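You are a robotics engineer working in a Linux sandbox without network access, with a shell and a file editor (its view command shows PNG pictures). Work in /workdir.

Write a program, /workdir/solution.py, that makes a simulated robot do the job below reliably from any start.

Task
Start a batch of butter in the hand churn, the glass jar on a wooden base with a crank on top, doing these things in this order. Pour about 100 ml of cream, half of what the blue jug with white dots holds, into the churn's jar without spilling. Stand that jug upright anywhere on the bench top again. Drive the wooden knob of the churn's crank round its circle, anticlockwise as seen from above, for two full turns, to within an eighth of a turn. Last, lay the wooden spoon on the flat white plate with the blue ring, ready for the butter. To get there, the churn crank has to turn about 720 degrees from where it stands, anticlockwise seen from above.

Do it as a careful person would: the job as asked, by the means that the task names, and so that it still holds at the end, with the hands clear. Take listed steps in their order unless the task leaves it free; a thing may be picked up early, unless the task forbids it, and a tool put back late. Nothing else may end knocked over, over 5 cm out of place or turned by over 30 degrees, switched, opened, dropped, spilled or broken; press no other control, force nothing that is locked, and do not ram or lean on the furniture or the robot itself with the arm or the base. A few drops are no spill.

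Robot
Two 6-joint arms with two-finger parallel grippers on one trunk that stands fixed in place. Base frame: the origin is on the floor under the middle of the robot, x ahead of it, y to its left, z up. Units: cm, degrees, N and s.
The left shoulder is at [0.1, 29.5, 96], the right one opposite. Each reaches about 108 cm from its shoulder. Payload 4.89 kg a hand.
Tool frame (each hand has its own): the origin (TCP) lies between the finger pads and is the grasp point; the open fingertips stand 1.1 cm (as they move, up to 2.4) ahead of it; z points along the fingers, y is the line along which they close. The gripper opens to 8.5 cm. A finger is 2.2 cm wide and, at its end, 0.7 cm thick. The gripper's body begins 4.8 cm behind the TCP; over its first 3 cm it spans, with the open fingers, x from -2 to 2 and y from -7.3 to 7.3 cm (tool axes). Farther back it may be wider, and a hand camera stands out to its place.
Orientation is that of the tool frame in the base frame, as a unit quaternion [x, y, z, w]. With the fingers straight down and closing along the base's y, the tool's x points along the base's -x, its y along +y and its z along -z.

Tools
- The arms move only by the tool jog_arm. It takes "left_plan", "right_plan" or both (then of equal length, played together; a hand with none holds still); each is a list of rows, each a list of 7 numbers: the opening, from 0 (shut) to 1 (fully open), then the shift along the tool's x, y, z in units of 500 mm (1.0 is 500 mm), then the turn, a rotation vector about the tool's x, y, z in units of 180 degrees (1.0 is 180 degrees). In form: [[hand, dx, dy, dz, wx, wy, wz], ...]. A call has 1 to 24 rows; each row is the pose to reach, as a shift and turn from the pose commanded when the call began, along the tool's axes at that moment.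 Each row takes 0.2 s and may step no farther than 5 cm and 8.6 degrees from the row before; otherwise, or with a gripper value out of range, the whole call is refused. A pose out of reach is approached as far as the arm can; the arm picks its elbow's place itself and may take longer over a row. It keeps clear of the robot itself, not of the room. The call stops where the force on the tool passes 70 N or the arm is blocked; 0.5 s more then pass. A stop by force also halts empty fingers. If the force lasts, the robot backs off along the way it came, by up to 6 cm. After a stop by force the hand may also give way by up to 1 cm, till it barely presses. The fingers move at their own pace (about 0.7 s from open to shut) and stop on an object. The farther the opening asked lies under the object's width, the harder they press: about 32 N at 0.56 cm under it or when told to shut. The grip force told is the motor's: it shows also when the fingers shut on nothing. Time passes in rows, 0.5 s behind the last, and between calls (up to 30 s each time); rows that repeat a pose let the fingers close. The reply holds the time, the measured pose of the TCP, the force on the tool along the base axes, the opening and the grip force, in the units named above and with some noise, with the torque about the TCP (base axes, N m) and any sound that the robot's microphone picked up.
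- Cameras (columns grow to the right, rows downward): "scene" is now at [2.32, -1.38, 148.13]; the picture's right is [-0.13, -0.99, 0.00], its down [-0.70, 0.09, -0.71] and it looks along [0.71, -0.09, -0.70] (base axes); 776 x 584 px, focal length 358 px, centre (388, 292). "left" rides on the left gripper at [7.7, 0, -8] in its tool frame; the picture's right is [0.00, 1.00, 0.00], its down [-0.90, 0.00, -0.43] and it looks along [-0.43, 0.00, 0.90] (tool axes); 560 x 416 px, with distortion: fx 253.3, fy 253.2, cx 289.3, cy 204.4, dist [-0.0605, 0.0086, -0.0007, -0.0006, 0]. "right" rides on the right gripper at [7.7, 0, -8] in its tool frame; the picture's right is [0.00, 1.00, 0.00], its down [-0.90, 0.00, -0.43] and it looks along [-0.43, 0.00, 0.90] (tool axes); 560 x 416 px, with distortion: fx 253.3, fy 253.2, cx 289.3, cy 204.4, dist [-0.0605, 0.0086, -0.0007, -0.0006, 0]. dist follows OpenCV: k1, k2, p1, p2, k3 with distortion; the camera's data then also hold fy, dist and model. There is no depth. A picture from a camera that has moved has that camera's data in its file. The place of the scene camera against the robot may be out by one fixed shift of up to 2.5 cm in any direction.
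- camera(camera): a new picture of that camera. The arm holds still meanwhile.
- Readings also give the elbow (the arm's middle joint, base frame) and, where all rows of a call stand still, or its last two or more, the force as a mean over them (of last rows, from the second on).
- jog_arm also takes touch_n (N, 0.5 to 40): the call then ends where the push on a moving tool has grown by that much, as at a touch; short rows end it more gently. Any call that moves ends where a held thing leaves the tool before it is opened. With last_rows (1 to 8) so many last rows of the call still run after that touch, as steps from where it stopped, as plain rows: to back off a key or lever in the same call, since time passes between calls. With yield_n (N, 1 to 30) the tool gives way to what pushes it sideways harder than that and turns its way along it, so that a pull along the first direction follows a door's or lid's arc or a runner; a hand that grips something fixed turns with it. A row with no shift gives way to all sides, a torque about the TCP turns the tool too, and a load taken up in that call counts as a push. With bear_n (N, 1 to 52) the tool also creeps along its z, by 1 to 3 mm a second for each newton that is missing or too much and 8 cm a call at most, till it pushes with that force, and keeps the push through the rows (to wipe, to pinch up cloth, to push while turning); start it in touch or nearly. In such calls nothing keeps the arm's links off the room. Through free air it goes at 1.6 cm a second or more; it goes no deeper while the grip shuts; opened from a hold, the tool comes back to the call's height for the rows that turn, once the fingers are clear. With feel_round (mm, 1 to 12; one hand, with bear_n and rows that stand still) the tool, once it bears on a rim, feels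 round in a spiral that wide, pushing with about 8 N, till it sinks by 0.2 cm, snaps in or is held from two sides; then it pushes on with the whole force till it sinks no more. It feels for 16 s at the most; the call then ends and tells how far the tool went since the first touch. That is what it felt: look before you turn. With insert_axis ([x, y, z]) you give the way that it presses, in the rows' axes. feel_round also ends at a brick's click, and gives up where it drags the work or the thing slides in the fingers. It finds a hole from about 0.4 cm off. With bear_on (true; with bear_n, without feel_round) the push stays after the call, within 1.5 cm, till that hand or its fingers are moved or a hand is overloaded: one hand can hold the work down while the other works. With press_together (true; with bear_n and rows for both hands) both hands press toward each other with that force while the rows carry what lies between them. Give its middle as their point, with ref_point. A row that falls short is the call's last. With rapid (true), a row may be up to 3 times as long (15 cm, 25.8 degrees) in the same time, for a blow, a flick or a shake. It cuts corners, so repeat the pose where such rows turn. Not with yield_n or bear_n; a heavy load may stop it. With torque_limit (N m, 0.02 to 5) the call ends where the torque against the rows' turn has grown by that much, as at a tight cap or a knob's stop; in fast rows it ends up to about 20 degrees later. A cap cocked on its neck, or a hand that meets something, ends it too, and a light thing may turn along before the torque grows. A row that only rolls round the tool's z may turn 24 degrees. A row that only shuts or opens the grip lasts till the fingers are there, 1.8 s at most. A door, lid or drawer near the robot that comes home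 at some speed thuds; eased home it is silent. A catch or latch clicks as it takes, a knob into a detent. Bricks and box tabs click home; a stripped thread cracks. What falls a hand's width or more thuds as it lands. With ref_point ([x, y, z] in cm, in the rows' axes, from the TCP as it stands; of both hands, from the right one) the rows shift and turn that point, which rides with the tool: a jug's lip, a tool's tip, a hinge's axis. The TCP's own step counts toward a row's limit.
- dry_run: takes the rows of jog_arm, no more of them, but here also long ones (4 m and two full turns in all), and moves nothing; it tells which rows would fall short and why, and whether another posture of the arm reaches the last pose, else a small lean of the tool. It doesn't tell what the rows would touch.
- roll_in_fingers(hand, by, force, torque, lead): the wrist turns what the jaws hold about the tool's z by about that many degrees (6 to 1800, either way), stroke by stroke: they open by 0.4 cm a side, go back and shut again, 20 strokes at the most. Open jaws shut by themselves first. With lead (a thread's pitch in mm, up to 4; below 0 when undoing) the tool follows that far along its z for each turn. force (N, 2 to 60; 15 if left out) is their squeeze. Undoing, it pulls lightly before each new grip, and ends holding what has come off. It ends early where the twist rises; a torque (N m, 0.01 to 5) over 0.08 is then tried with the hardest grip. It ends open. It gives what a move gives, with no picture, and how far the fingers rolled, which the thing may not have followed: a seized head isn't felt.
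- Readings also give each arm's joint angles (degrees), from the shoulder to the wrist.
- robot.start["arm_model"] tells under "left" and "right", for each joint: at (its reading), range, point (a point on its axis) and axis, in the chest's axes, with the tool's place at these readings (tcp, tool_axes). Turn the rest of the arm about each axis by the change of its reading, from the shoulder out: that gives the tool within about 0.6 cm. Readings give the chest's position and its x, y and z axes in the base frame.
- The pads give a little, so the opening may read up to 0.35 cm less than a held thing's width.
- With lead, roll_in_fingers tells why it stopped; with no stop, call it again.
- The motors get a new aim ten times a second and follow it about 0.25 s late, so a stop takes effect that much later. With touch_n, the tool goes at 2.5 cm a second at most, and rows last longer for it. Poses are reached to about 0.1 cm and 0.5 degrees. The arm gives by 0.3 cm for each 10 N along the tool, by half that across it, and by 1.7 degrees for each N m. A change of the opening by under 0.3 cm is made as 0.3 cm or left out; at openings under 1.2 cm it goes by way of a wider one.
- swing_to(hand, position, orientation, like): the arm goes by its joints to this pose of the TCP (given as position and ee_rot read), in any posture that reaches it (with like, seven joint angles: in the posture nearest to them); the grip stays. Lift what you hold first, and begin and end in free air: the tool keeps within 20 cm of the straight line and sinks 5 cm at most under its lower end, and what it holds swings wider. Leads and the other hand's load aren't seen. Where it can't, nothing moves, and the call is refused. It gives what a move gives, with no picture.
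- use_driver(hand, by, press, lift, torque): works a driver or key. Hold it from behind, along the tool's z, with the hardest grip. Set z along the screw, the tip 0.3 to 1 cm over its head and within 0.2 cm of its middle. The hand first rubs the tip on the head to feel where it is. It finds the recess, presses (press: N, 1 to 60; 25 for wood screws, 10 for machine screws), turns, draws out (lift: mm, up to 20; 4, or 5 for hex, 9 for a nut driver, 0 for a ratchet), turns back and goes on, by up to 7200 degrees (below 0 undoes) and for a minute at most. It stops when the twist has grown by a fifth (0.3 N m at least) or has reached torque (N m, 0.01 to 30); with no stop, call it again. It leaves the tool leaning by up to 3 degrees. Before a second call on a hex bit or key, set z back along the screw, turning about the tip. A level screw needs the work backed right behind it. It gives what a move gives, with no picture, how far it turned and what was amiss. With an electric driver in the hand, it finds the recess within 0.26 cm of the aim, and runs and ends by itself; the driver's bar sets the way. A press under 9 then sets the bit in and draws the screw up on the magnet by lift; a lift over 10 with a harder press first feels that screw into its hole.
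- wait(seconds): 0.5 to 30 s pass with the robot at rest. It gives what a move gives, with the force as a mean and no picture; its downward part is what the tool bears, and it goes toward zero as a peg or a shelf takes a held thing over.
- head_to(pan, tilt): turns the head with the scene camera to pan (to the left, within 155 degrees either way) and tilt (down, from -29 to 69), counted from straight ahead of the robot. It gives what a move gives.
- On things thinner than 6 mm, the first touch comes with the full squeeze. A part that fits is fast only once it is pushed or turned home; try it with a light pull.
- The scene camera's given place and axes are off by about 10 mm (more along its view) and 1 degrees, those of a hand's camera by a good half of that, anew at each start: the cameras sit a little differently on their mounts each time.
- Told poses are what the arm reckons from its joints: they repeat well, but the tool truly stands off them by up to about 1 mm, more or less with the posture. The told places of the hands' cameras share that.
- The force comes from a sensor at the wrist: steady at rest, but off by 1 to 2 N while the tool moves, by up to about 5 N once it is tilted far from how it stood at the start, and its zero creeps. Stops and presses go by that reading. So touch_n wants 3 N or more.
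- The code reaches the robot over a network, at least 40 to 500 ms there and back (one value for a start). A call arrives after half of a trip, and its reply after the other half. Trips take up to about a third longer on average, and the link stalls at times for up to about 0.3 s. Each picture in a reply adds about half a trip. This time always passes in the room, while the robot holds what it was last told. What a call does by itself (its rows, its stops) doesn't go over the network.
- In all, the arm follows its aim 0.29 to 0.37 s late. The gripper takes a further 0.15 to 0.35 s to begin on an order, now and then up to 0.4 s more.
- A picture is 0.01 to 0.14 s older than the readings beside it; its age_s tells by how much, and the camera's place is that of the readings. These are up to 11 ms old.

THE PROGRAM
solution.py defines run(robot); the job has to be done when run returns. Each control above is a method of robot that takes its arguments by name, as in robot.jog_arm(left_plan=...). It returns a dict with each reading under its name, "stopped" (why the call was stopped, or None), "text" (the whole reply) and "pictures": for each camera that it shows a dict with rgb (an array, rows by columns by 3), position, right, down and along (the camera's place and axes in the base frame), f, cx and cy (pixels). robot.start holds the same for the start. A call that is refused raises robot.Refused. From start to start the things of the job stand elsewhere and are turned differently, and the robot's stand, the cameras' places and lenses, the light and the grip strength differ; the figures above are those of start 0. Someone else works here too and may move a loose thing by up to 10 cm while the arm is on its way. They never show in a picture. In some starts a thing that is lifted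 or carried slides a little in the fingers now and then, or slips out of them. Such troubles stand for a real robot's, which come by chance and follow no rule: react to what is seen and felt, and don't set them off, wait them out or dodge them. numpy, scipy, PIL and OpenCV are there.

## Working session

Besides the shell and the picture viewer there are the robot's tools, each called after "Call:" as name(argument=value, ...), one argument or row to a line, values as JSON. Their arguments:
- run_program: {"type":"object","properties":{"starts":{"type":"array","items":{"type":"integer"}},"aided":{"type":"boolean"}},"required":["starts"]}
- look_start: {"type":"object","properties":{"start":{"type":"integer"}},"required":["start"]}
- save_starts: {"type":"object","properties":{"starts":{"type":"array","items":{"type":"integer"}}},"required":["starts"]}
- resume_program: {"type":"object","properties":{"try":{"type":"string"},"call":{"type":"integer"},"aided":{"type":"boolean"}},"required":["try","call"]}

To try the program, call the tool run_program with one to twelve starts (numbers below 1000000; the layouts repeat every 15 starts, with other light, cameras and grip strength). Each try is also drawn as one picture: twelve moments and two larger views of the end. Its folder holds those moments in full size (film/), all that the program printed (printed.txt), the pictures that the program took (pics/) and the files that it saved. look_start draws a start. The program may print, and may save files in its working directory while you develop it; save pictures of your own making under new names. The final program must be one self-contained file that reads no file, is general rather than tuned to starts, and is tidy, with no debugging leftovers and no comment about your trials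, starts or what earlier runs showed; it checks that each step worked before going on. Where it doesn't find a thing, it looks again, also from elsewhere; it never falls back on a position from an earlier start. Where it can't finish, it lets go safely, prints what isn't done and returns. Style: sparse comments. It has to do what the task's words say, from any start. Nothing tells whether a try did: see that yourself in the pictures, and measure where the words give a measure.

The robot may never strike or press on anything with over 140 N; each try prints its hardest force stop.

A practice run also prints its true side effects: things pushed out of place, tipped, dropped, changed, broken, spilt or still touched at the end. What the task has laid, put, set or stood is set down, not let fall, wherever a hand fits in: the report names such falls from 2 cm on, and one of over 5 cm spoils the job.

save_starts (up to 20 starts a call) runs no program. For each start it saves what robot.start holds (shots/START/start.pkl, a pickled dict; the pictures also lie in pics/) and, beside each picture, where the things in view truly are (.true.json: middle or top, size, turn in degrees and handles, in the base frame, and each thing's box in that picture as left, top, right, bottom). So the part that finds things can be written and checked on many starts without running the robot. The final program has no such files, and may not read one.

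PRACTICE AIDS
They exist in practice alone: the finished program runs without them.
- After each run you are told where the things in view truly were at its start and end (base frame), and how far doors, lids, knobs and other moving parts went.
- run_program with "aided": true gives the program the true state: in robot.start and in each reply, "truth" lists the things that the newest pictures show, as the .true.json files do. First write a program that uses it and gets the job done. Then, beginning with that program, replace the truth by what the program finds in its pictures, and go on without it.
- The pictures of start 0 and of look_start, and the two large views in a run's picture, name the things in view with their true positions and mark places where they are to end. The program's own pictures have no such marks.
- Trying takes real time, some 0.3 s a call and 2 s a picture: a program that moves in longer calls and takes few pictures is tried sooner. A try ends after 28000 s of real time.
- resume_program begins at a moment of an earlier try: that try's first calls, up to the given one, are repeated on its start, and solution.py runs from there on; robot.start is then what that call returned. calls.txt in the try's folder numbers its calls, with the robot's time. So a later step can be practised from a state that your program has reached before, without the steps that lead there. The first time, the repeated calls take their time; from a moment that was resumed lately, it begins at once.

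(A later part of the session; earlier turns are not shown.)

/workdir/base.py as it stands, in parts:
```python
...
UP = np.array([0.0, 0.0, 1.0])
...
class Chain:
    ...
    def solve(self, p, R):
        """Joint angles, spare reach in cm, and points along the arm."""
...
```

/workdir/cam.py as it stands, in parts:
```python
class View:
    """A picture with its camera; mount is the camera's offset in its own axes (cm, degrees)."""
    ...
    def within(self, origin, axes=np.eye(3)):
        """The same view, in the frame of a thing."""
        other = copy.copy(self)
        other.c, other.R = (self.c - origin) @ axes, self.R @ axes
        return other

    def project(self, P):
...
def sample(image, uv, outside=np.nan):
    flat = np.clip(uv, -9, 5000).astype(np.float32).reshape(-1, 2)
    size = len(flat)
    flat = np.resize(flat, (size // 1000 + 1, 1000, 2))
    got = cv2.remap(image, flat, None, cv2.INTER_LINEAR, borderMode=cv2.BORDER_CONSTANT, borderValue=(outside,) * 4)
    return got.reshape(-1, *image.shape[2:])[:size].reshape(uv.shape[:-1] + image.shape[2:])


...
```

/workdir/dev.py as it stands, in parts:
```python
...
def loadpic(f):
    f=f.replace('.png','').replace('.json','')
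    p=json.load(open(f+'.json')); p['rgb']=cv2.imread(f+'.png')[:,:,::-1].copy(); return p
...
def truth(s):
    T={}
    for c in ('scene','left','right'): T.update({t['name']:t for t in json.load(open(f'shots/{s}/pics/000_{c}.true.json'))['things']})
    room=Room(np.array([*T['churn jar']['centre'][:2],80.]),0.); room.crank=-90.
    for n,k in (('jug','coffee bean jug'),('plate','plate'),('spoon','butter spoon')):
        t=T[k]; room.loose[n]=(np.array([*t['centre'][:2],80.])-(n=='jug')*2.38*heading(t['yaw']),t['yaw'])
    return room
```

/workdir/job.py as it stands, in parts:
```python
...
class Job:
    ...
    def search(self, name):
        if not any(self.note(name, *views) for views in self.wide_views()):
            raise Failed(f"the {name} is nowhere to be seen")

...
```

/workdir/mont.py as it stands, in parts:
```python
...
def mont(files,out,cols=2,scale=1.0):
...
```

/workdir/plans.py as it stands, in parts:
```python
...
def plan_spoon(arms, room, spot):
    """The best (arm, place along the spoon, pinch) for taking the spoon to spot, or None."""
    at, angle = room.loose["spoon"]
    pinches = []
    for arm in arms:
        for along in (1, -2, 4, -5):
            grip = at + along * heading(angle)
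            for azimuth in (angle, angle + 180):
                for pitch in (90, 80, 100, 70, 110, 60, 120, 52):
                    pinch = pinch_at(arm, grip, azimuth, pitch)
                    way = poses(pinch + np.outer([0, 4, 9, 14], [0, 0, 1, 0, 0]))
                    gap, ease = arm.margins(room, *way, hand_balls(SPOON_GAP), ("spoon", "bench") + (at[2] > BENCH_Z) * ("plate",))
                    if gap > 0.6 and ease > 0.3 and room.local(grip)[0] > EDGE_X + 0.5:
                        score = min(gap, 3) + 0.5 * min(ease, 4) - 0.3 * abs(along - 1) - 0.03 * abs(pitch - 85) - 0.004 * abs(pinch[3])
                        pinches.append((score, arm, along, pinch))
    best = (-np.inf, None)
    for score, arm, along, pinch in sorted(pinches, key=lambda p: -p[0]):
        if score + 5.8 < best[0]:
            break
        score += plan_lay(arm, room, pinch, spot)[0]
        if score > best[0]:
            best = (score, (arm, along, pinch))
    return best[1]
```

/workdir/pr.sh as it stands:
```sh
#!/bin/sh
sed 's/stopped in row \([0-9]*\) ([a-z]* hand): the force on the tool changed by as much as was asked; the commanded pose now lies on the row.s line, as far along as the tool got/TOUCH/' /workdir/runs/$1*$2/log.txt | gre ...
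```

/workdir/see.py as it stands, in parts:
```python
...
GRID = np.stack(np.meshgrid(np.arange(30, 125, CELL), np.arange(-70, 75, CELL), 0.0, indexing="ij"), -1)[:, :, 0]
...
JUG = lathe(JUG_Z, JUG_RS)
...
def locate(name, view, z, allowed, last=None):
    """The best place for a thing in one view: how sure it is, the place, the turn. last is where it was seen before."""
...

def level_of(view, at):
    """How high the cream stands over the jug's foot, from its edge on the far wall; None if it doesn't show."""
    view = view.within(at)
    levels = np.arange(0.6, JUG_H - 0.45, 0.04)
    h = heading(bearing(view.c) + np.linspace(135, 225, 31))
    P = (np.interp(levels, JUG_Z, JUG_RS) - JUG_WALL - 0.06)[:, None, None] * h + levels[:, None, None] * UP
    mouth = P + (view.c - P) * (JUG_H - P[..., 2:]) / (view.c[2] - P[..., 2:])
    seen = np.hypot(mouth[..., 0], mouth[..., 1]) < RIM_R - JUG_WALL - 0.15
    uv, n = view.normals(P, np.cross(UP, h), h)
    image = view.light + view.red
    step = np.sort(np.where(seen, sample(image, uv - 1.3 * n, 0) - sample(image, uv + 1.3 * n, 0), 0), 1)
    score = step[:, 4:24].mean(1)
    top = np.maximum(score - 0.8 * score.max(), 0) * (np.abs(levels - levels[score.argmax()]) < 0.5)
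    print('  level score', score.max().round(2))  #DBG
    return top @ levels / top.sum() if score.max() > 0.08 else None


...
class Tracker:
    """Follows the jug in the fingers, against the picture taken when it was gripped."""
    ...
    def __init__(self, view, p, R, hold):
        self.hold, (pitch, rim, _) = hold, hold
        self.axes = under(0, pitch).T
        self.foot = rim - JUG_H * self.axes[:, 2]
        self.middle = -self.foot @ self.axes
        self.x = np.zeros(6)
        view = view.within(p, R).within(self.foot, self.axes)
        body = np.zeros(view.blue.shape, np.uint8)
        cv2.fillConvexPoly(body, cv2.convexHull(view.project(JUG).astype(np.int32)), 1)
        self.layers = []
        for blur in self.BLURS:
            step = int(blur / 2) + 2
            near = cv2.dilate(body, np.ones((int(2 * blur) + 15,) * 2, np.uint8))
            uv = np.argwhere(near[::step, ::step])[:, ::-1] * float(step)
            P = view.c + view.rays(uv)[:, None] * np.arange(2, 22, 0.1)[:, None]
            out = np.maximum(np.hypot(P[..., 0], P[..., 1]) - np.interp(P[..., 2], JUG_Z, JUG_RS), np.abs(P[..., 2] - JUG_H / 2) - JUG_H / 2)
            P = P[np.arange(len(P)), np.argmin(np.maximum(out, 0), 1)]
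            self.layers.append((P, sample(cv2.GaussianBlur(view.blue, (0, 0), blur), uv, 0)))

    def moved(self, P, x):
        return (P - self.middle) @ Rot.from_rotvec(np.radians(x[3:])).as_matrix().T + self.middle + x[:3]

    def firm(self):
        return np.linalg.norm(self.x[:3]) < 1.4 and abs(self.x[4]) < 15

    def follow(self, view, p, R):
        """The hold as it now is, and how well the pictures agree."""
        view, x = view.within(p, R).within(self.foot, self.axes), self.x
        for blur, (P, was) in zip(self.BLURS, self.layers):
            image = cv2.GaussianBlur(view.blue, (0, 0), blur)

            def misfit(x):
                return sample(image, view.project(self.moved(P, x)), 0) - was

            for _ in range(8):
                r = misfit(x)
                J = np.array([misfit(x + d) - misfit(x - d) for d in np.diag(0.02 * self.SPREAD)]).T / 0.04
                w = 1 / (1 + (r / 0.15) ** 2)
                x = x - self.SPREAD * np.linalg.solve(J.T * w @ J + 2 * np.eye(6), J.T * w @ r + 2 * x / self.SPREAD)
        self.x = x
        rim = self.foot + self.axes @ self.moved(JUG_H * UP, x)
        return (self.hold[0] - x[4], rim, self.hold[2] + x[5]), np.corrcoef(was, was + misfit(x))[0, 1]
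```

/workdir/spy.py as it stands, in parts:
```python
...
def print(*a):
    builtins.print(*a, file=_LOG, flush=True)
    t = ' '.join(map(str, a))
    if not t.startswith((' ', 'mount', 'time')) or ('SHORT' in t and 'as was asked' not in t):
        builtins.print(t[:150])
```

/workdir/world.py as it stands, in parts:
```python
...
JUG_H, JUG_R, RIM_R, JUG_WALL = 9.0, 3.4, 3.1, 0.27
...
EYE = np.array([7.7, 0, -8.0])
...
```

```bash
cd /workdir && sed -i 's/+ (at\[2\] > BENCH_Z) \* ("plate",))/+ int(at[2] > BENCH_Z) * ("plate",))/' plans.py; ./pr.sh 017 _start5 | sed -n 9,45p; grep 'left the tool' runs/017_start5/log.txt; sed -n 8,22p runs/017_start5/calls.txt; echo; ./pr.sh 017 _start10 | sed -n 3,80p
```

```text
time 6.9
  see jug [0.25] [84.43 23.36 79.96] 0.39787633582241066 ERR [ 0.16 -0.14] -35.6 z 80.0 tilt 0
  level score 0.7
  level 6.0065865296642365 204.30358139207308 ERR [ 0.16 -0.14] 3.0 z 80.0 tilt 0
  see jug [0.43] [84.36 23.38 80.1 ] 3.2529336536262363 ERR [ 0.09 -0.12] -32.7 z 80.0 tilt 0
  see jug [0.37] [84.19 23.37 80.09] -2.2266460862075435 ERR [-0.08 -0.13] -38.2 z 80.0 tilt 0
  gripped 7.08 [-2.53 -1.05  0.96] (40.0, array([-2.57, -0.  , -1.76]), 49.0) TRUE rim [-2.63  0.04 -1.71] tilt 0 handle 46
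  hold 7.08 [-0.01 -0.01 -0.03  0.02  0.51  0.04] 0.99 TRUE rim [-2.63  0.04 -1.7 ] tilt 0 handle 46
  pour (-60, -40, array([90.31,  7.84, 98.3 ])) 46.60298395742537 72.6747477343649
  SHORT left 28.2 stopped in row 7 (left hand): the held thing left the tool; the commanded pose is now the measured one [ 83.85  23.42 100.29] [ 90.62  11.09 104.2 ] 30.03652597085627 [-2.8 -1.3  0. ]
the jug slipped out of the fingers
  see jug [0.22] [83.55 22.06 79.98] -0.3712408446491056 ERR [ 0.13 -0.09] -29.4 z 80.0 tilt 0
  level score 0.12
  level 8.514995809535227 300.87733866710624 ERR [ 0.13 -0.09] 4.0 z 80.0 tilt 0
  see jug [0.45] [83.44 22.04 80.1 ] 0.7002365867518208 ERR [ 0.03 -0.1 ] -28.3 z 80.0 tilt 0
  see jug [0.4] [83.28 22.07 80.12] 4.07095821226145 ERR [-0.14 -0.07] -24.9 z 80.0 tilt 0
  gripped 6.93 [-2.41 -1.36  1.32] (40.0, array([-2.57, -0.  , -1.76]), 43.0) TRUE rim [-2.61  0.   -1.64] tilt 0 handle 39
  hold 6.8 [-0.47 -0.   -1.23  0.11 -2.97 -0.16] 0.89 TRUE rim [-1.45  0.05 -0.64] tilt 0 handle 38
  pour (-45, -60, array([90.31,  7.84, 98.3 ])) 46.60298395742537 72.6747477343649
  hold 6.8 [-0.67 -0.17 -1.1   0.64 -4.49 -1.02] 0.88 TRUE rim [-1.19  0.03 -0.73] tilt 3 handle 39
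  hold 6.8 [-0.59 -0.18 -1.15  0.58 -4.4  -1.64] 0.87 TRUE rim [ 0.49  1.59 -1.32] tilt 35 handle 46
  hold 6.8 [-0.65 -0.15 -1.11  0.46 -4.53 -0.92] 0.87 TRUE rim [-1.18  0.02 -0.82] tilt 3 handle 39
  hold 6.8 [-0.56 -0.01 -1.18  0.33 -3.21 -0.47] 0.9 TRUE rim [-1.17  0.04 -0.72] tilt 3 handle 39
  stood TOUCH [-0.03 -0.01  0.4 ] [-2.3 -1.   1.3]
  hold 6.8 [-0.61 -0.06 -1.16  0.23 -6.7  -1.14] 0.88 TRUE rim [-1.33  0.06 -0.75] tilt 0 handle 39
  see jug [0.31] [84.06 22.   79.96] 0.6473974928240522 ERR [ 0.24 -0.04] -28.4 z 80.0 tilt 0
  level score 0.26
  level 3.2213619307905517 97.07243433543626 ERR [ 0.24 -0.04] 1.0 z 80.0 tilt 0
107 ml of 204 ml poured
time 93.1
  crank -91.28860993902286 0.925 TRUE now -0.0
  crank -90.39150755612374 0.8 TRUE now -0.0
  knob (-20, 30) 2.64 [-3.17 -1.73  0.95] [-0.09 -0.08  0.09]
  leg 145 2.64 [ 0.2 -3.1  1.2] [ 0.08 -0.   -0.05] TRUE now 143.0
  leg 281 2.68 [-0.8  2.6  1.1] [0.02 0.14 0.02] TRUE now 285.2
  leg 431 2.64 [-1.9 -4.6  0.9] [ 0.01 -0.06 -0.02] TRUE now 431.0
  leg 579 2.68 [-1.7  4.2  1. ] [ 0.05  0.29 -0.04] TRUE now 572.6
  SHORT left 28.2 stopped in row 7 (left hand): the held thing left the tool; the commanded pose is now the measured one [ 83.85  23.42 100.29] [ 90.62  11.09 104.2 ] 30.03652597085627 [-2.8 -1.3  0. ]
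8 16.0 s jog_arm
9 16.1 s camera
10 19.3 s jog_arm
11 21.4 s jog_arm
12 21.4 s camera
13 23.3 s jog_arm
14 25.2 s jog_arm
15 25.2 s camera
16 28.2 s jog_arm
17 30.3 s jog_arm
18 32.8 s jog_arm
19 32.8 s camera
20 36.3 s jog_arm
21 36.3 s camera
22 39.6 s jog_arm

  see churn [0.63 0.17 0.4 ] [82.85  5.29 79.99] -1.1120344768971007 ERR [-0.15  0.29] 88.9 z 81.8 tilt 0
  see jug [0.31 0.36 0.52] [52.25 39.98 79.99] 0.29039772386386775 ERR [-0.08 -0.04] 130.3 z 80.0 tilt 0
  see plate [0.86 0.92 0.2 ] [ 62.12 -23.92  80.04] 5.110779210518719e-12 ERR [-0.18 -0.02] 119.0 z 80.0 tilt 0
  see spoon [0.85 0.84 0.85] [57.02  2.08 80.  ] 351.3876800571547 ERR [-0.18  0.28] 0.4 z 80.0 tilt 0
  see churn [0.42] [83.02  5.08 79.98] -1.1723696882414898 ERR [0.02 0.08] 88.8 z 81.8 tilt 0
  crank -89.69753596025824 0.925 TRUE now 0.0
time 6.9
  see jug [0.23] [52.28 40.04 79.95] -1.3444915177115433 ERR [-0.05  0.02] 128.7 z 80.0 tilt 0
  level score 0.64
  level 5.862591678867795 198.7597796364101 ERR [-0.05  0.02] 1.0 z 80.0 tilt 0
  see jug [0.3] [52.28 39.95 79.95] 3.11721041185492 ERR [-0.05 -0.07] 133.1 z 80.0 tilt 0
  see jug [0.37] [52.29 39.94 79.93] -1.0349675403444039 ERR [-0.04 -0.08] 129.0 z 80.0 tilt 0
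  gripped 7.17 [ 1.05  0.16 -0.81] (68.0, array([-1.3 ,  0.  , -2.82]), 201.0) TRUE rim [-1.36  0.04 -2.82] tilt 0 handle -161
  hold 6.6 [ 0.53 -0.23 -0.91 -0.16 15.44 -2.58] 0.33 TRUE rim [-0.9  -0.01  0.24] tilt 0 handle -155
  hold 6.6 [ 0.53 -0.22 -0.89 -0.27 15.23 -2.49] 0.33 TRUE rim [-0.9  -0.01  0.24] tilt 0 handle -155
  hold 6.6 [ 0.6  -0.21 -0.91 -0.42 14.59 -2.35] 0.33 TRUE rim [-0.89 -0.01  0.3 ] tilt 0 handle -155
  stood TOUCH [-0.06  0.02  3.04] [ 1.1  0.1 -2.9]
  hold 6.6 [ 0.56 -0.22 -0.89 -0.38 14.52 -2.42] 0.33 TRUE rim [-0.85  0.01  0.28] tilt 0 handle -155
  hold 6.6 [ 0.49 -0.29 -0.95  1.22 12.16 -0.43] 0.26 TRUE rim [-0.95  0.05  0.28] tilt 0 handle -155
  stood TOUCH [ 0.04 -0.05  3.02] [ 0.9  0.5 -4. ]
  hold 6.6 [ 0.38 -0.31 -0.92  1.35 11.01  0.07] 0.26 TRUE rim [-0.89  0.07  0.27] tilt 0 handle -155
  hold 6.6 [ 0.41 -0.34 -0.94  1.26 11.29  0.1 ] 0.26 TRUE rim [-0.91 -0.04  0.27] tilt 0 handle -155
  stood TOUCH [ 0.01 -0.02  3.02] [ 0.9  0.2 -3.2]
  hold 6.6 [ 0.39 -0.33 -0.91  1.24 11.34  0.02] 0.26 TRUE rim [-0.92 -0.04  0.28] tilt 0 handle -155
  hold 6.6 [ 0.61 -0.29 -1.05 -0.22 16.   -3.15] 0.37 TRUE rim [-0.95 -0.04  0.29] tilt 0 handle -155
  stood TOUCH [0.01 0.01 3.02] [ 1.6  0.6 -3.7]
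  hold 6.6 [ 0.58 -0.25 -1.02 -0.07 16.23 -2.82] 0.38 TRUE rim [-0.89  0.01  0.27] tilt 0 handle -155
  hold 6.6 [ 0.67 -0.26 -1.12 -0.32 17.51 -2.49] 0.39 TRUE rim [-0.93 -0.02  0.26] tilt 0 handle -155
  stood TOUCH [0.07 0.01 3.03] [ 1.1 -0.3 -2.9]
  hold 6.6 [ 0.62 -0.28 -1.06 -0.33 17.27 -2.69] 0.38 TRUE rim [-0.92 -0.04  0.3 ] tilt 0 handle -155
Stopped: no place was found to stand the jug on. Not done: pouring the cream and standing the jug; turning the crank; laying the spoon on the plate.
  hold 6.6 [ 0.63 -0.28 -1.09 -0.21 17.98 -2.43] 0.39 TRUE rim [-0.92  0.    0.29] tilt 0 handle -155
  hold 6.6 [ 0.55 -0.24 -0.85 -0.34 14.42 -2.35] 0.35 TRUE rim [-0.83  0.05  0.27] tilt 0 handle -154
  stood TOUCH [ 0.05 -0.09  3.03] [ 1.  -0.2 -3.4]
  hold 6.6 [ 0.53 -0.24 -0.84 -0.34 14.27 -2.58] 0.35 TRUE rim [-0.83  0.06  0.26] tilt 0 handle -154
  hold 6.6 [ 0.49 -0.3  -0.95  1.28 12.23 -0.47] 0.29 TRUE rim [-0.88 -0.01  0.29] tilt 0 handle -155
  stood TOUCH [0.01 0.03 3.04] [ 1.1  0.4 -2.2]
  hold 6.6 [ 0.37 -0.32 -0.93  1.22 10.81  0.21] 0.27 TRUE rim [-0.87 -0.01  0.29] tilt 0 handle -155
  hold 6.6 [ 0.42 -0.33 -0.95  1.34 11.11  0.12] 0.27 TRUE rim [-0.93 -0.    0.32] tilt 0 handle -155
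  stood TOUCH [ 0.01 -0.07  3.04] [ 1.2  0.3 -3. ]
  hold 6.6 [ 0.39 -0.32 -0.97  1.32 11.53  0.31] 0.28 TRUE rim [-0.93 -0.    0.32] tilt 0 handle -155
  hold 6.6 [ 0.59 -0.27 -1.06 -0.22 15.81 -2.7 ] 0.37 TRUE rim [-0.9   0.04  0.28] tilt 0 handle -154
  stood TOUCH [-0.    0.    3.02] [ 1.4  0.3 -2.9]
  hold 6.6 [ 0.63 -0.23 -1.07 -0.2  16.33 -2.33] 0.38 TRUE rim [-0.88  0.04  0.27] tilt 0 handle -154
  hold 6.6 [ 0.6  -0.26 -1.03 -0.18 16.71 -2.75] 0.38 TRUE rim [-0.91  0.05  0.28] tilt 0 handle -155
  stood TOUCH [ 0.01 -0.09  3.02] [ 0.9  0.  -2.9]
  hold 6.6 [ 0.6  -0.24 -1.04 -0.11 16.79 -2.54] 0.38 TRUE rim [-0.93  0.06  0.29] tilt 0 handle -155
```

```bash
cd /workdir && for s in 6 7 8 9; do echo == $s; ./pr.sh 017 _start$s | grep -E 'level [0-9]|gripped|pour|SHORT|stood|hold|slip|knob|leg'; done
```

```text
== 6
  level 5.942996254461087 201.85535579675184 ERR [-0.  0.] 2.0 z 80.0 tilt 0
  gripped 7.12 [-2.04 -1.15  0.86] (50.0, array([-2.19,  0.  , -2.21]), 50.0) TRUE rim [-2.39 -0.   -2.11] tilt 0 handle 48
  hold 7.12 [-0.08  0.02  0.01  0.09  0.1  -0.35] 0.99 TRUE rim [-2.36  0.   -2.11] tilt 0 handle 48
  pour (-60, -50, array([80.98, 17.87, 98.3 ])) 47.20512152652372 72.98468790107678
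  hold 7.12 [-0.18 -0.19 -0.03 -0.01 -0.01 -4.94] 0.87 TRUE rim [-2.34  0.02 -2.08] tilt 0 handle 47
  hold 7.12 [-0.3  -0.17  0.1   0.17 -0.78 -3.95] 0.88 TRUE rim [-0.97  2.27 -2.59] tilt 33 handle 49
  pour (-45, -60, array([79.98, 17.87, 98.3 ])) 47.20512152652372 72.98468790107678
  hold 7.12 [-0.15 -0.19  0.06 -0.13 -0.4  -4.91] 0.86 TRUE rim [-2.33 -0.   -2.14] tilt 1 handle 46
  hold 7.12 [-0.3  -0.18  0.12  0.1  -1.51 -3.91] 0.88 TRUE rim [-0.44  1.7  -2.7 ] tilt 33 handle 52
  hold 7.12 [-0.2  -0.18  0.01 -0.05 -0.54 -4.85] 0.86 TRUE rim [-2.26 -0.03 -2.06] tilt 1 handle 47
  hold 7.04 [-0.29 -0.07 -0.02  0.79 -0.67 -5.66] 0.95 TRUE rim [-2.08  0.03 -2.15] tilt 1 handle 43
  stood TOUCH [-0.01 -0.    0.19] [-1.9 -1.1 -1.8]
  hold 7.04 [-0.32 -0.1   0.02  0.73 -1.83 -6.07] 0.94 TRUE rim [-2.21 -0.03 -2.09] tilt 1 handle 44
  level 3.409752956663841 104.32548883155789 ERR [-0.    0.02] 2.0 z 80.0 tilt 0
98 ml of 202 ml poured
  knob (-20, 42) 2.64 [-3.64 -2.98 -0.13] [ 0.01 -0.02 -0.04]
  leg 145 2.64 [-0.2 -2.1  0.7] [ 0.23  0.06 -0.05] TRUE now 142.8
  leg 281 2.68 [-1.8  1.9  0. ] [ 0.07  0.27 -0.05] TRUE now 286.7
  leg 431 2.64 [-1.1 -4.3  0.2] [ 0.13 -0.07 -0.01] TRUE now 431.6
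  leg 578 2.68 [-2.8  5.8  0.3] [ 0.14  0.44 -0.04] TRUE now 574.2
  leg 718 2.64 [-3.5 -4.8  0.3] [-0.03 -0.04 -0.02] TRUE now 719.0
== 7
  level 5.970339641478833 202.90807619693504 ERR [-0.02  0.06] -2.0 z 80.0 tilt 0
  gripped 7.13 [ 1.23 -0.79 -0.72] (68.0, array([-1.3 ,  0.  , -2.82]), 201.0) TRUE rim [-1.39 -0.03 -2.75] tilt 0 handle -156
  hold 7.13 [-0.01  0.    0.02  0.08  0.14  0.2 ] 0.99 TRUE rim [-1.45  0.05 -2.78] tilt 0 handle -156
  pour (-45, -60, array([89.99, 12.99, 98.3 ])) 46.950667054610854 72.8507773299157
  hold 7.13 [-0.02 -0.07  0.02 -0.3   0.06 -0.82] 0.9 TRUE rim [-1.45  0.03 -2.77] tilt 0 handle 203
  hold 7.13 [ 0.04 -0.09  0.09 -0.38 -0.05 -1.09] 0.9 TRUE rim [ 0.4   1.91 -3.14] tilt 33 handle 211
  hold 7.13 [ 0.02 -0.06  0.04 -0.27 -0.21 -0.78] 0.79 TRUE rim [-1.44  0.06 -2.72] tilt 0 handle 204
  hold 7.13 [-0.03  0.01 -0.02  0.08  0.06  0.23] 0.88 TRUE rim [-1.39  0.02 -2.73] tilt 0 handle -156
  stood TOUCH [ 0.06 -0.02  0.03] [-0.2 -0.6 -2.2]
  hold 7.13 [-0.01  0.01  0.    0.01  0.01  0.19] 0.9 TRUE rim [-1.4   0.04 -2.75] tilt 0 handle -156
  level 3.4863233449569013 107.27344878084071 ERR [0.04 0.06] -3.0 z 80.0 tilt 0
96 ml of 203 ml poured
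  knob (-20, 42) 2.64 [-0.66 -2.24  1.54] [-0.05 -0.09 -0.01]
  leg 146 2.64 [ 1.8 -2.3  1.4] [ 0.14  0.04 -0.04] TRUE now 143.3
  leg 281 2.67 [0.3 2.8 1.7] [ 0.08  0.17 -0.04] TRUE now 287.1
  leg 432 2.64 [-0.2 -4.2  0.8] [ 0.06 -0.03  0.01] TRUE now 432.5
  leg 579 2.67 [-0.9  4.7  0.7] [ 0.06  0.26 -0.07] TRUE now 575.4
  leg 718 2.64 [-2.8 -4.2  1.2] [-0.06 -0.13 -0.01] TRUE now 718.9
== 8
  level 5.972868793696684 203.00544855732235 ERR [0.   0.06] 0.0 z 80.0 tilt 0
  gripped 6.98 [-0.7  -0.58  1.72] (68.0, array([-1.3 ,  0.  , -2.82]), 174.0) TRUE rim [-1.37  0.05 -2.74] tilt 0 handle 174
  hold 6.98 [-0.06 -0.01 -0.02 -0.06  0.05 -0.15] 0.99 TRUE rim [-1.34  0.   -2.7 ] tilt 1 handle 174
  pour (-45, -60, array([85.1 , 13.02, 98.3 ])) 46.92640722099814 72.83839114608901
  hold 6.98 [-0.03 -0.07  0.01 -0.72 -0.1  -0.71] 0.93 TRUE rim [-1.37 -0.07 -2.72] tilt 1 handle 174
  hold 6.98 [ 0.02 -0.07  0.01 -0.61 -0.31 -0.72] 0.95 TRUE rim [ 0.22  2.13 -3.57] tilt 33 handle 184
  hold 6.98 [-0.   -0.03  0.03 -0.87 -0.33 -0.59] 0.81 TRUE rim [-1.37 -0.05 -2.65] tilt 1 handle 174
  hold 6.98 [-0.01  0.   -0.01 -0.09  0.08 -0.19] 0.87 TRUE rim [-1.33 -0.   -2.79] tilt 0 handle 174
  stood TOUCH [ 0.09 -0.04  0.05] [-0.2 -0.2  0.3]
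  hold 6.98 [ 0.    0.01  0.   -0.09  0.06 -0.02] 0.87 TRUE rim [-1.36 -0.07 -2.74] tilt 0 handle 174
  level 3.5542445227587405 109.88841412621152 ERR [0.03 0.04] 0.0 z 80.0 tilt 0
93 ml of 203 ml poured
  knob (-20, 42) 2.63 [-2.05 -2.04 -0.64] [-0.01 -0.1  -0.04]
  leg 146 2.63 [ 0.2 -3.5 -1. ] [0.05 0.04 0.03] TRUE now 143.6
  leg 281 2.66 [-1.7  3.2 -1. ] [ 0.1   0.3  -0.04] TRUE now 284.0
  leg 432 2.63 [ 0.2 -3.7 -0.7] [ 0.05 -0.09 -0.01] TRUE now 431.3
  leg 580 2.66 [ 1.8  2.3 -0.4] [0.1  0.28 0.01] TRUE now 573.1
  leg 718 2.63 [-4.5 -8.1 -1.3] [-0.14 -0.24 -0.02] TRUE now 716.5
== 9
  level 5.974731300676578 203.07715507604826 ERR [0.03 0.08] 3.0 z 80.0 tilt 0
  gripped 7.17 [-0.1   0.82  0.37] (68.0, array([-1.3 , -0.  , -2.82]), 199.0) TRUE rim [-1.42 -0.06 -2.82] tilt 0 handle -164
  hold 7.17 [-0.01  0.02  0.04 -0.01  0.04 -0.17] 1.0 TRUE rim [-1.36 -0.03 -2.79] tilt 0 handle -164
  pour (-45, -60, array([90.28, 13.03, 98.3 ])) 46.90854190268484 72.82926976791786
  hold 7.17 [-0.06  0.    0.03 -0.19 -0.47 -0.52] 0.89 TRUE rim [-1.33  0.04 -2.82] tilt 1 handle 197
  hold 7.17 [-0.04  0.01  0.02 -0.19 -0.79 -0.5 ] 0.91 TRUE rim [ 0.41  2.01 -3.31] tilt 33 handle 205
  hold 7.17 [-0.18 -0.03  0.09 -0.3  -5.75 -1.94] 0.73 TRUE rim [-1.42 -0.01 -2.64] tilt 5 handle 196
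  hold 7.17 [-0.04  0.01 -0.04  0.15 -4.43 -1.2 ] 0.79 TRUE rim [-1.13  0.01 -2.97] tilt 1 handle -164
  stood TOUCH [0.05 0.02 0.13] [ 0.2  0.8 -2. ]
  hold 7.17 [-0.11  0.01  0.02 -0.04 -6.36 -1.27] 0.77 TRUE rim [-1.06  0.07 -2.9 ] tilt 0 handle -164
  level 3.7277575099462688 116.56866413293135 ERR [ 0.15 -0.  ] 1.0 z 80.0 tilt 0
  level 3.778690784666634 118.5295952096654 ERR [0.14 0.01] 1.0 z 80.0 tilt 0
85 ml of 203 ml poured
  gripped 7.17 [-0.45  0.75  1.9 ] (68.0, array([-1.3 , -0.  , -2.82]), 199.0) TRUE rim [-1.33  0.06 -2.73] tilt 0 handle -162
  hold 7.17 [ 0.05 -0.01 -0.02  0.03  0.01 -0.04] 1.0 TRUE rim [-1.29  0.03 -2.71] tilt 0 handle -162
  pour (-45, -60, array([90.28, 13.03, 98.3 ])) 62.34826967107525 72.82926976791786
  hold 7.17 [-0.22 -0.04 -0.04 -0.26 -3.87 -1.19] 0.84 TRUE rim [-1.2   0.   -2.58] tilt 3 handle 198
  pour (-45, -60, array([90.28, 13.03, 98.3 ])) 62.34826967107525 72.82926976791786
  hold 7.17 [-0.21 -0.04 -0.08 -0.31 -4.06 -1.5 ] 0.83 TRUE rim [-0.89  0.03 -2.78] tilt 2 handle 198
  hold 7.17 [-0.35 -0.08  0.   -0.06 -8.67 -1.84] 0.77 TRUE rim [ 1.89  2.8  -2.61] tilt 46 handle 215
  pour (-45, -60, array([89.28, 13.03, 98.3 ])) 62.34826967107525 72.82926976791786
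  hold 7.17 [-0.36 -0.03 -0.   -0.67 -8.98 -1.1 ] 0.77 TRUE rim [-0.59  0.07 -2.88] tilt 1 handle 199
  hold 7.17 [-0.36 -0.1  -0.07 -0.14 -8.41 -2.32] 0.77 TRUE rim [ 2.2   2.91 -2.51] tilt 49 handle 219
  hold 7.17 [-0.39 -0.06 -0.01 -0.53 -9.1  -1.43] 0.71 TRUE rim [-0.63  0.06 -2.83] tilt 1 handle 198
  hold 7.17 [-0.3  -0.12 -0.15  0.01 -9.58 -0.23] 0.77 TRUE rim [-0.63 -0.   -2.76] tilt 0 handle -161
  stood TOUCH [0.02 0.   0.32] [-0.5  0.3 -1.1]
  hold 7.17 [-0.3  -0.08 -0.14 -0.03 -9.84 -0.17] 0.77 TRUE rim [-0.61 -0.   -2.77] tilt 0 handle -161
  level 3.2889104648414103 99.67305289639428 ERR [0.18 0.08] 1.0 z 80.0 tilt 0
103 ml of 203 ml poured
  knob (-10, 36) 2.63 [-0.16 -1.31  1.12] [-0.05 -0.16  0.01]
  leg 144 2.6 [ 1.1 -2.9  1.1] [ 0.06  0.09 -0.13] TRUE now 144.2
  leg 283 2.63 [0. 4. 1.] [ 0.1   0.26 -0.06] TRUE now 283.4
  leg 433 2.6 [ 0.5 -2.2  1.5] [ 0.02 -0.04 -0.08] TRUE now 431.5
  leg 583 2.63 [ 9.9 -8.   1. ] [ 0.25 -0.18 -0.1 ] TRUE now 576.2
  leg 717 2.63 [-3.3 -7.3  0.8] [-0.16 -0.28 -0.07] TRUE now 713.7
```

```bash
cd /workdir && python - <<'E'
s=open('see.py').read()
a=s.index('    def firm(self)')
s=s[:a]+'''    def firm(self):
        return self.sure and np.linalg.norm(self.x[:3]) < 1.4 and abs(self.x[4]) < 15

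    def lowest(self, p, R):
        return (p + (self.foot + self.moved(JUG, self.x) @ self.axes.T) @ R.T)[:, 2].min()

    def fit(self, view, images, x):
        for image, (P, was) in zip(images, self.layers):
            def misfit(x):
                return sample(image, view.project(self.moved(P, x)), 0) - was

            for _ in range(8):
                r = misfit(x)
                J = np.array([misfit(x + d) - misfit(x - d) for d in np.diag(0.02 * self.SPREAD)]).T / 0.04
                w = 1 / (1 + (r / 0.15) ** 2)
                x = x - self.SPREAD * np.linalg.solve(J.T * w @ J + 2 * np.eye(6), J.T * w @ r + 2 * x / self.SPREAD)
        return np.nan_to_num(np.corrcoef(was, was + misfit(x))[0, 1]), x

    def follow(self, view, p, R):
        """The hold as it now is, or as it was last seen."""
        view = view.within(p, R).within(self.foot, self.axes)
        images = [cv2.GaussianBlur(view.blue, (0, 0), blur) for blur in self.BLURS]
        best = self.fit(view, images, self.x)
        for slide in (1, 2, 3, 4) if best[0] < 0.7 else ():
            best = max(best, self.fit(view, images, self.x - [0, 0, slide, 0, 0, 0]), key=lambda b: b[0])
        self.sure = best[0] > 0.55
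        self.agreement = best[0]  #DBG
        if self.sure:
            self.x = best[1]
        return self.hold[0] - self.x[4], self.foot + self.axes @ self.moved(JUG_H * UP, self.x), self.hold[2] + self.x[5]
'''
s=s.replace('        self.x = np.zeros(6)\n','        self.x, self.sure = np.zeros(6), True\n')
s=s.replace('''def level_of(view, at):''','''def level_of(view, at, most):''').replace('np.arange(0.6, JUG_H - 0.45, 0.04)','np.arange(0.6, most, 0.04)')
open('see.py','w').write(s)
E
cat > t3.py <<'E'
from dev import *
import re
np.set_printoptions(legacy='1.25')
def tool(pic):
    Rc=np.array([pic['right'],pic['down'],pic['along']]); M=np.array([[0,1,0],[-0.9015,0,-0.4328],[-0.4328,0,0.9015]])
    R=Rc.T@M; return np.array(pic['position'])-R@EYE,R
allowed=np.ones(GRID.shape[:2],bool)
for run in sorted(glob.glob('runs/014*')+glob.glob('runs/017*')):
    txt=open(run+('/log.txt' if '017' in run else '/printed.txt')).read()
    mount=np.array(re.search(r'mount \[(.*?)\]',txt).group(1).split(),float)
    n=int(run.split('start')[1]); at0=truth(n).loose['jug'][0]
    fs=sorted(glob.glob(run+'/pics/*_left.png')); pic=loadpic(fs[5])
    sure,at,a=locate('jug',View(pic,mount),80,allowed,at0)
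    print(run,fs[5][-12:],round(sure,2),None if at is None else at-at0)
run='runs/017_start10'; fs=sorted(glob.glob(run+'/pics/*_left.png'))
pics=[loadpic(f) for f in fs[5:10]]
mount=np.array(re.search(r'mount \[(.*?)\]',open(run+'/log.txt').read()).group(1).split(),float)
g=Tracker(View(pics[0],mount),*tool(pics[0]),(68,np.array([-1.3,0,-2.82]),201))
for pic in pics: print(g.follow(View(pic,mount),*tool(pic)),g.x,g.agreement,g.lowest(*tool(pic)))
mont(fs[5:7],'v/a.png',2,1)
E
python t3.py
```

```text
runs/014_start2 015_left.png 0.32 [-0.26 -0.31  0.18]
runs/014_start3 015_left.png 0.27 [ 0.04  0.04 -0.05]
runs/014_start4 015_left.png 0.29 [-0.16 -0.21 -0.01]
runs/014_start5 015_left.png 0.21 [-0.11 -0.2   0.02]
runs/017_start10 015_left.png 0.21 [-0.1  -0.11 -0.03]
runs/017_start5 015_left.png 0.23 [-0.01 -0.28 -0.06]
runs/017_start6 015_left.png 0.33 [-0.23  0.09 -0.03]
runs/017_start7 015_left.png 0.24 [-0.17 -0.16 -0.06]
runs/017_start8 015_left.png 0.3 [-0.3   0.12  0.07]
runs/017_start9 015_left.png 0.27 [-0.32 -0.1  -0.05]
(67.99807235500646, array([-1.3 ,  0.  , -2.82]), 201.00334008353732) [ 0.  0. -0. -0.  0.  0.] 0.9999999838833429 79.90305179192164
(68.86222748084224, array([-0.76, -0.04,  0.07]), 206.05494430898597) [ 0.63 -0.05 -2.89 -0.04 -0.86  5.05] 0.7860091157474889 80.53008459344501
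(68.84564234292604, array([-0.77, -0.04,  0.1 ]), 206.07626544174312) [ 0.65 -0.05 -2.9  -0.01 -0.85  5.08] 0.7855914857001931 80.51460815122059
(68.8486009903159, array([-0.77, -0.04,  0.1 ]), 205.9500597618789) [ 0.65 -0.06 -2.91 -0.09 -0.85  4.95] 0.787001348928723 80.03759779898498
(68.90900646576144, array([-0.77, -0.05,  0.09]), 205.96040787276473) [ 0.65 -0.06 -2.9  -0.13 -0.91  4.96] 0.788626723233187 80.04031580992483
```

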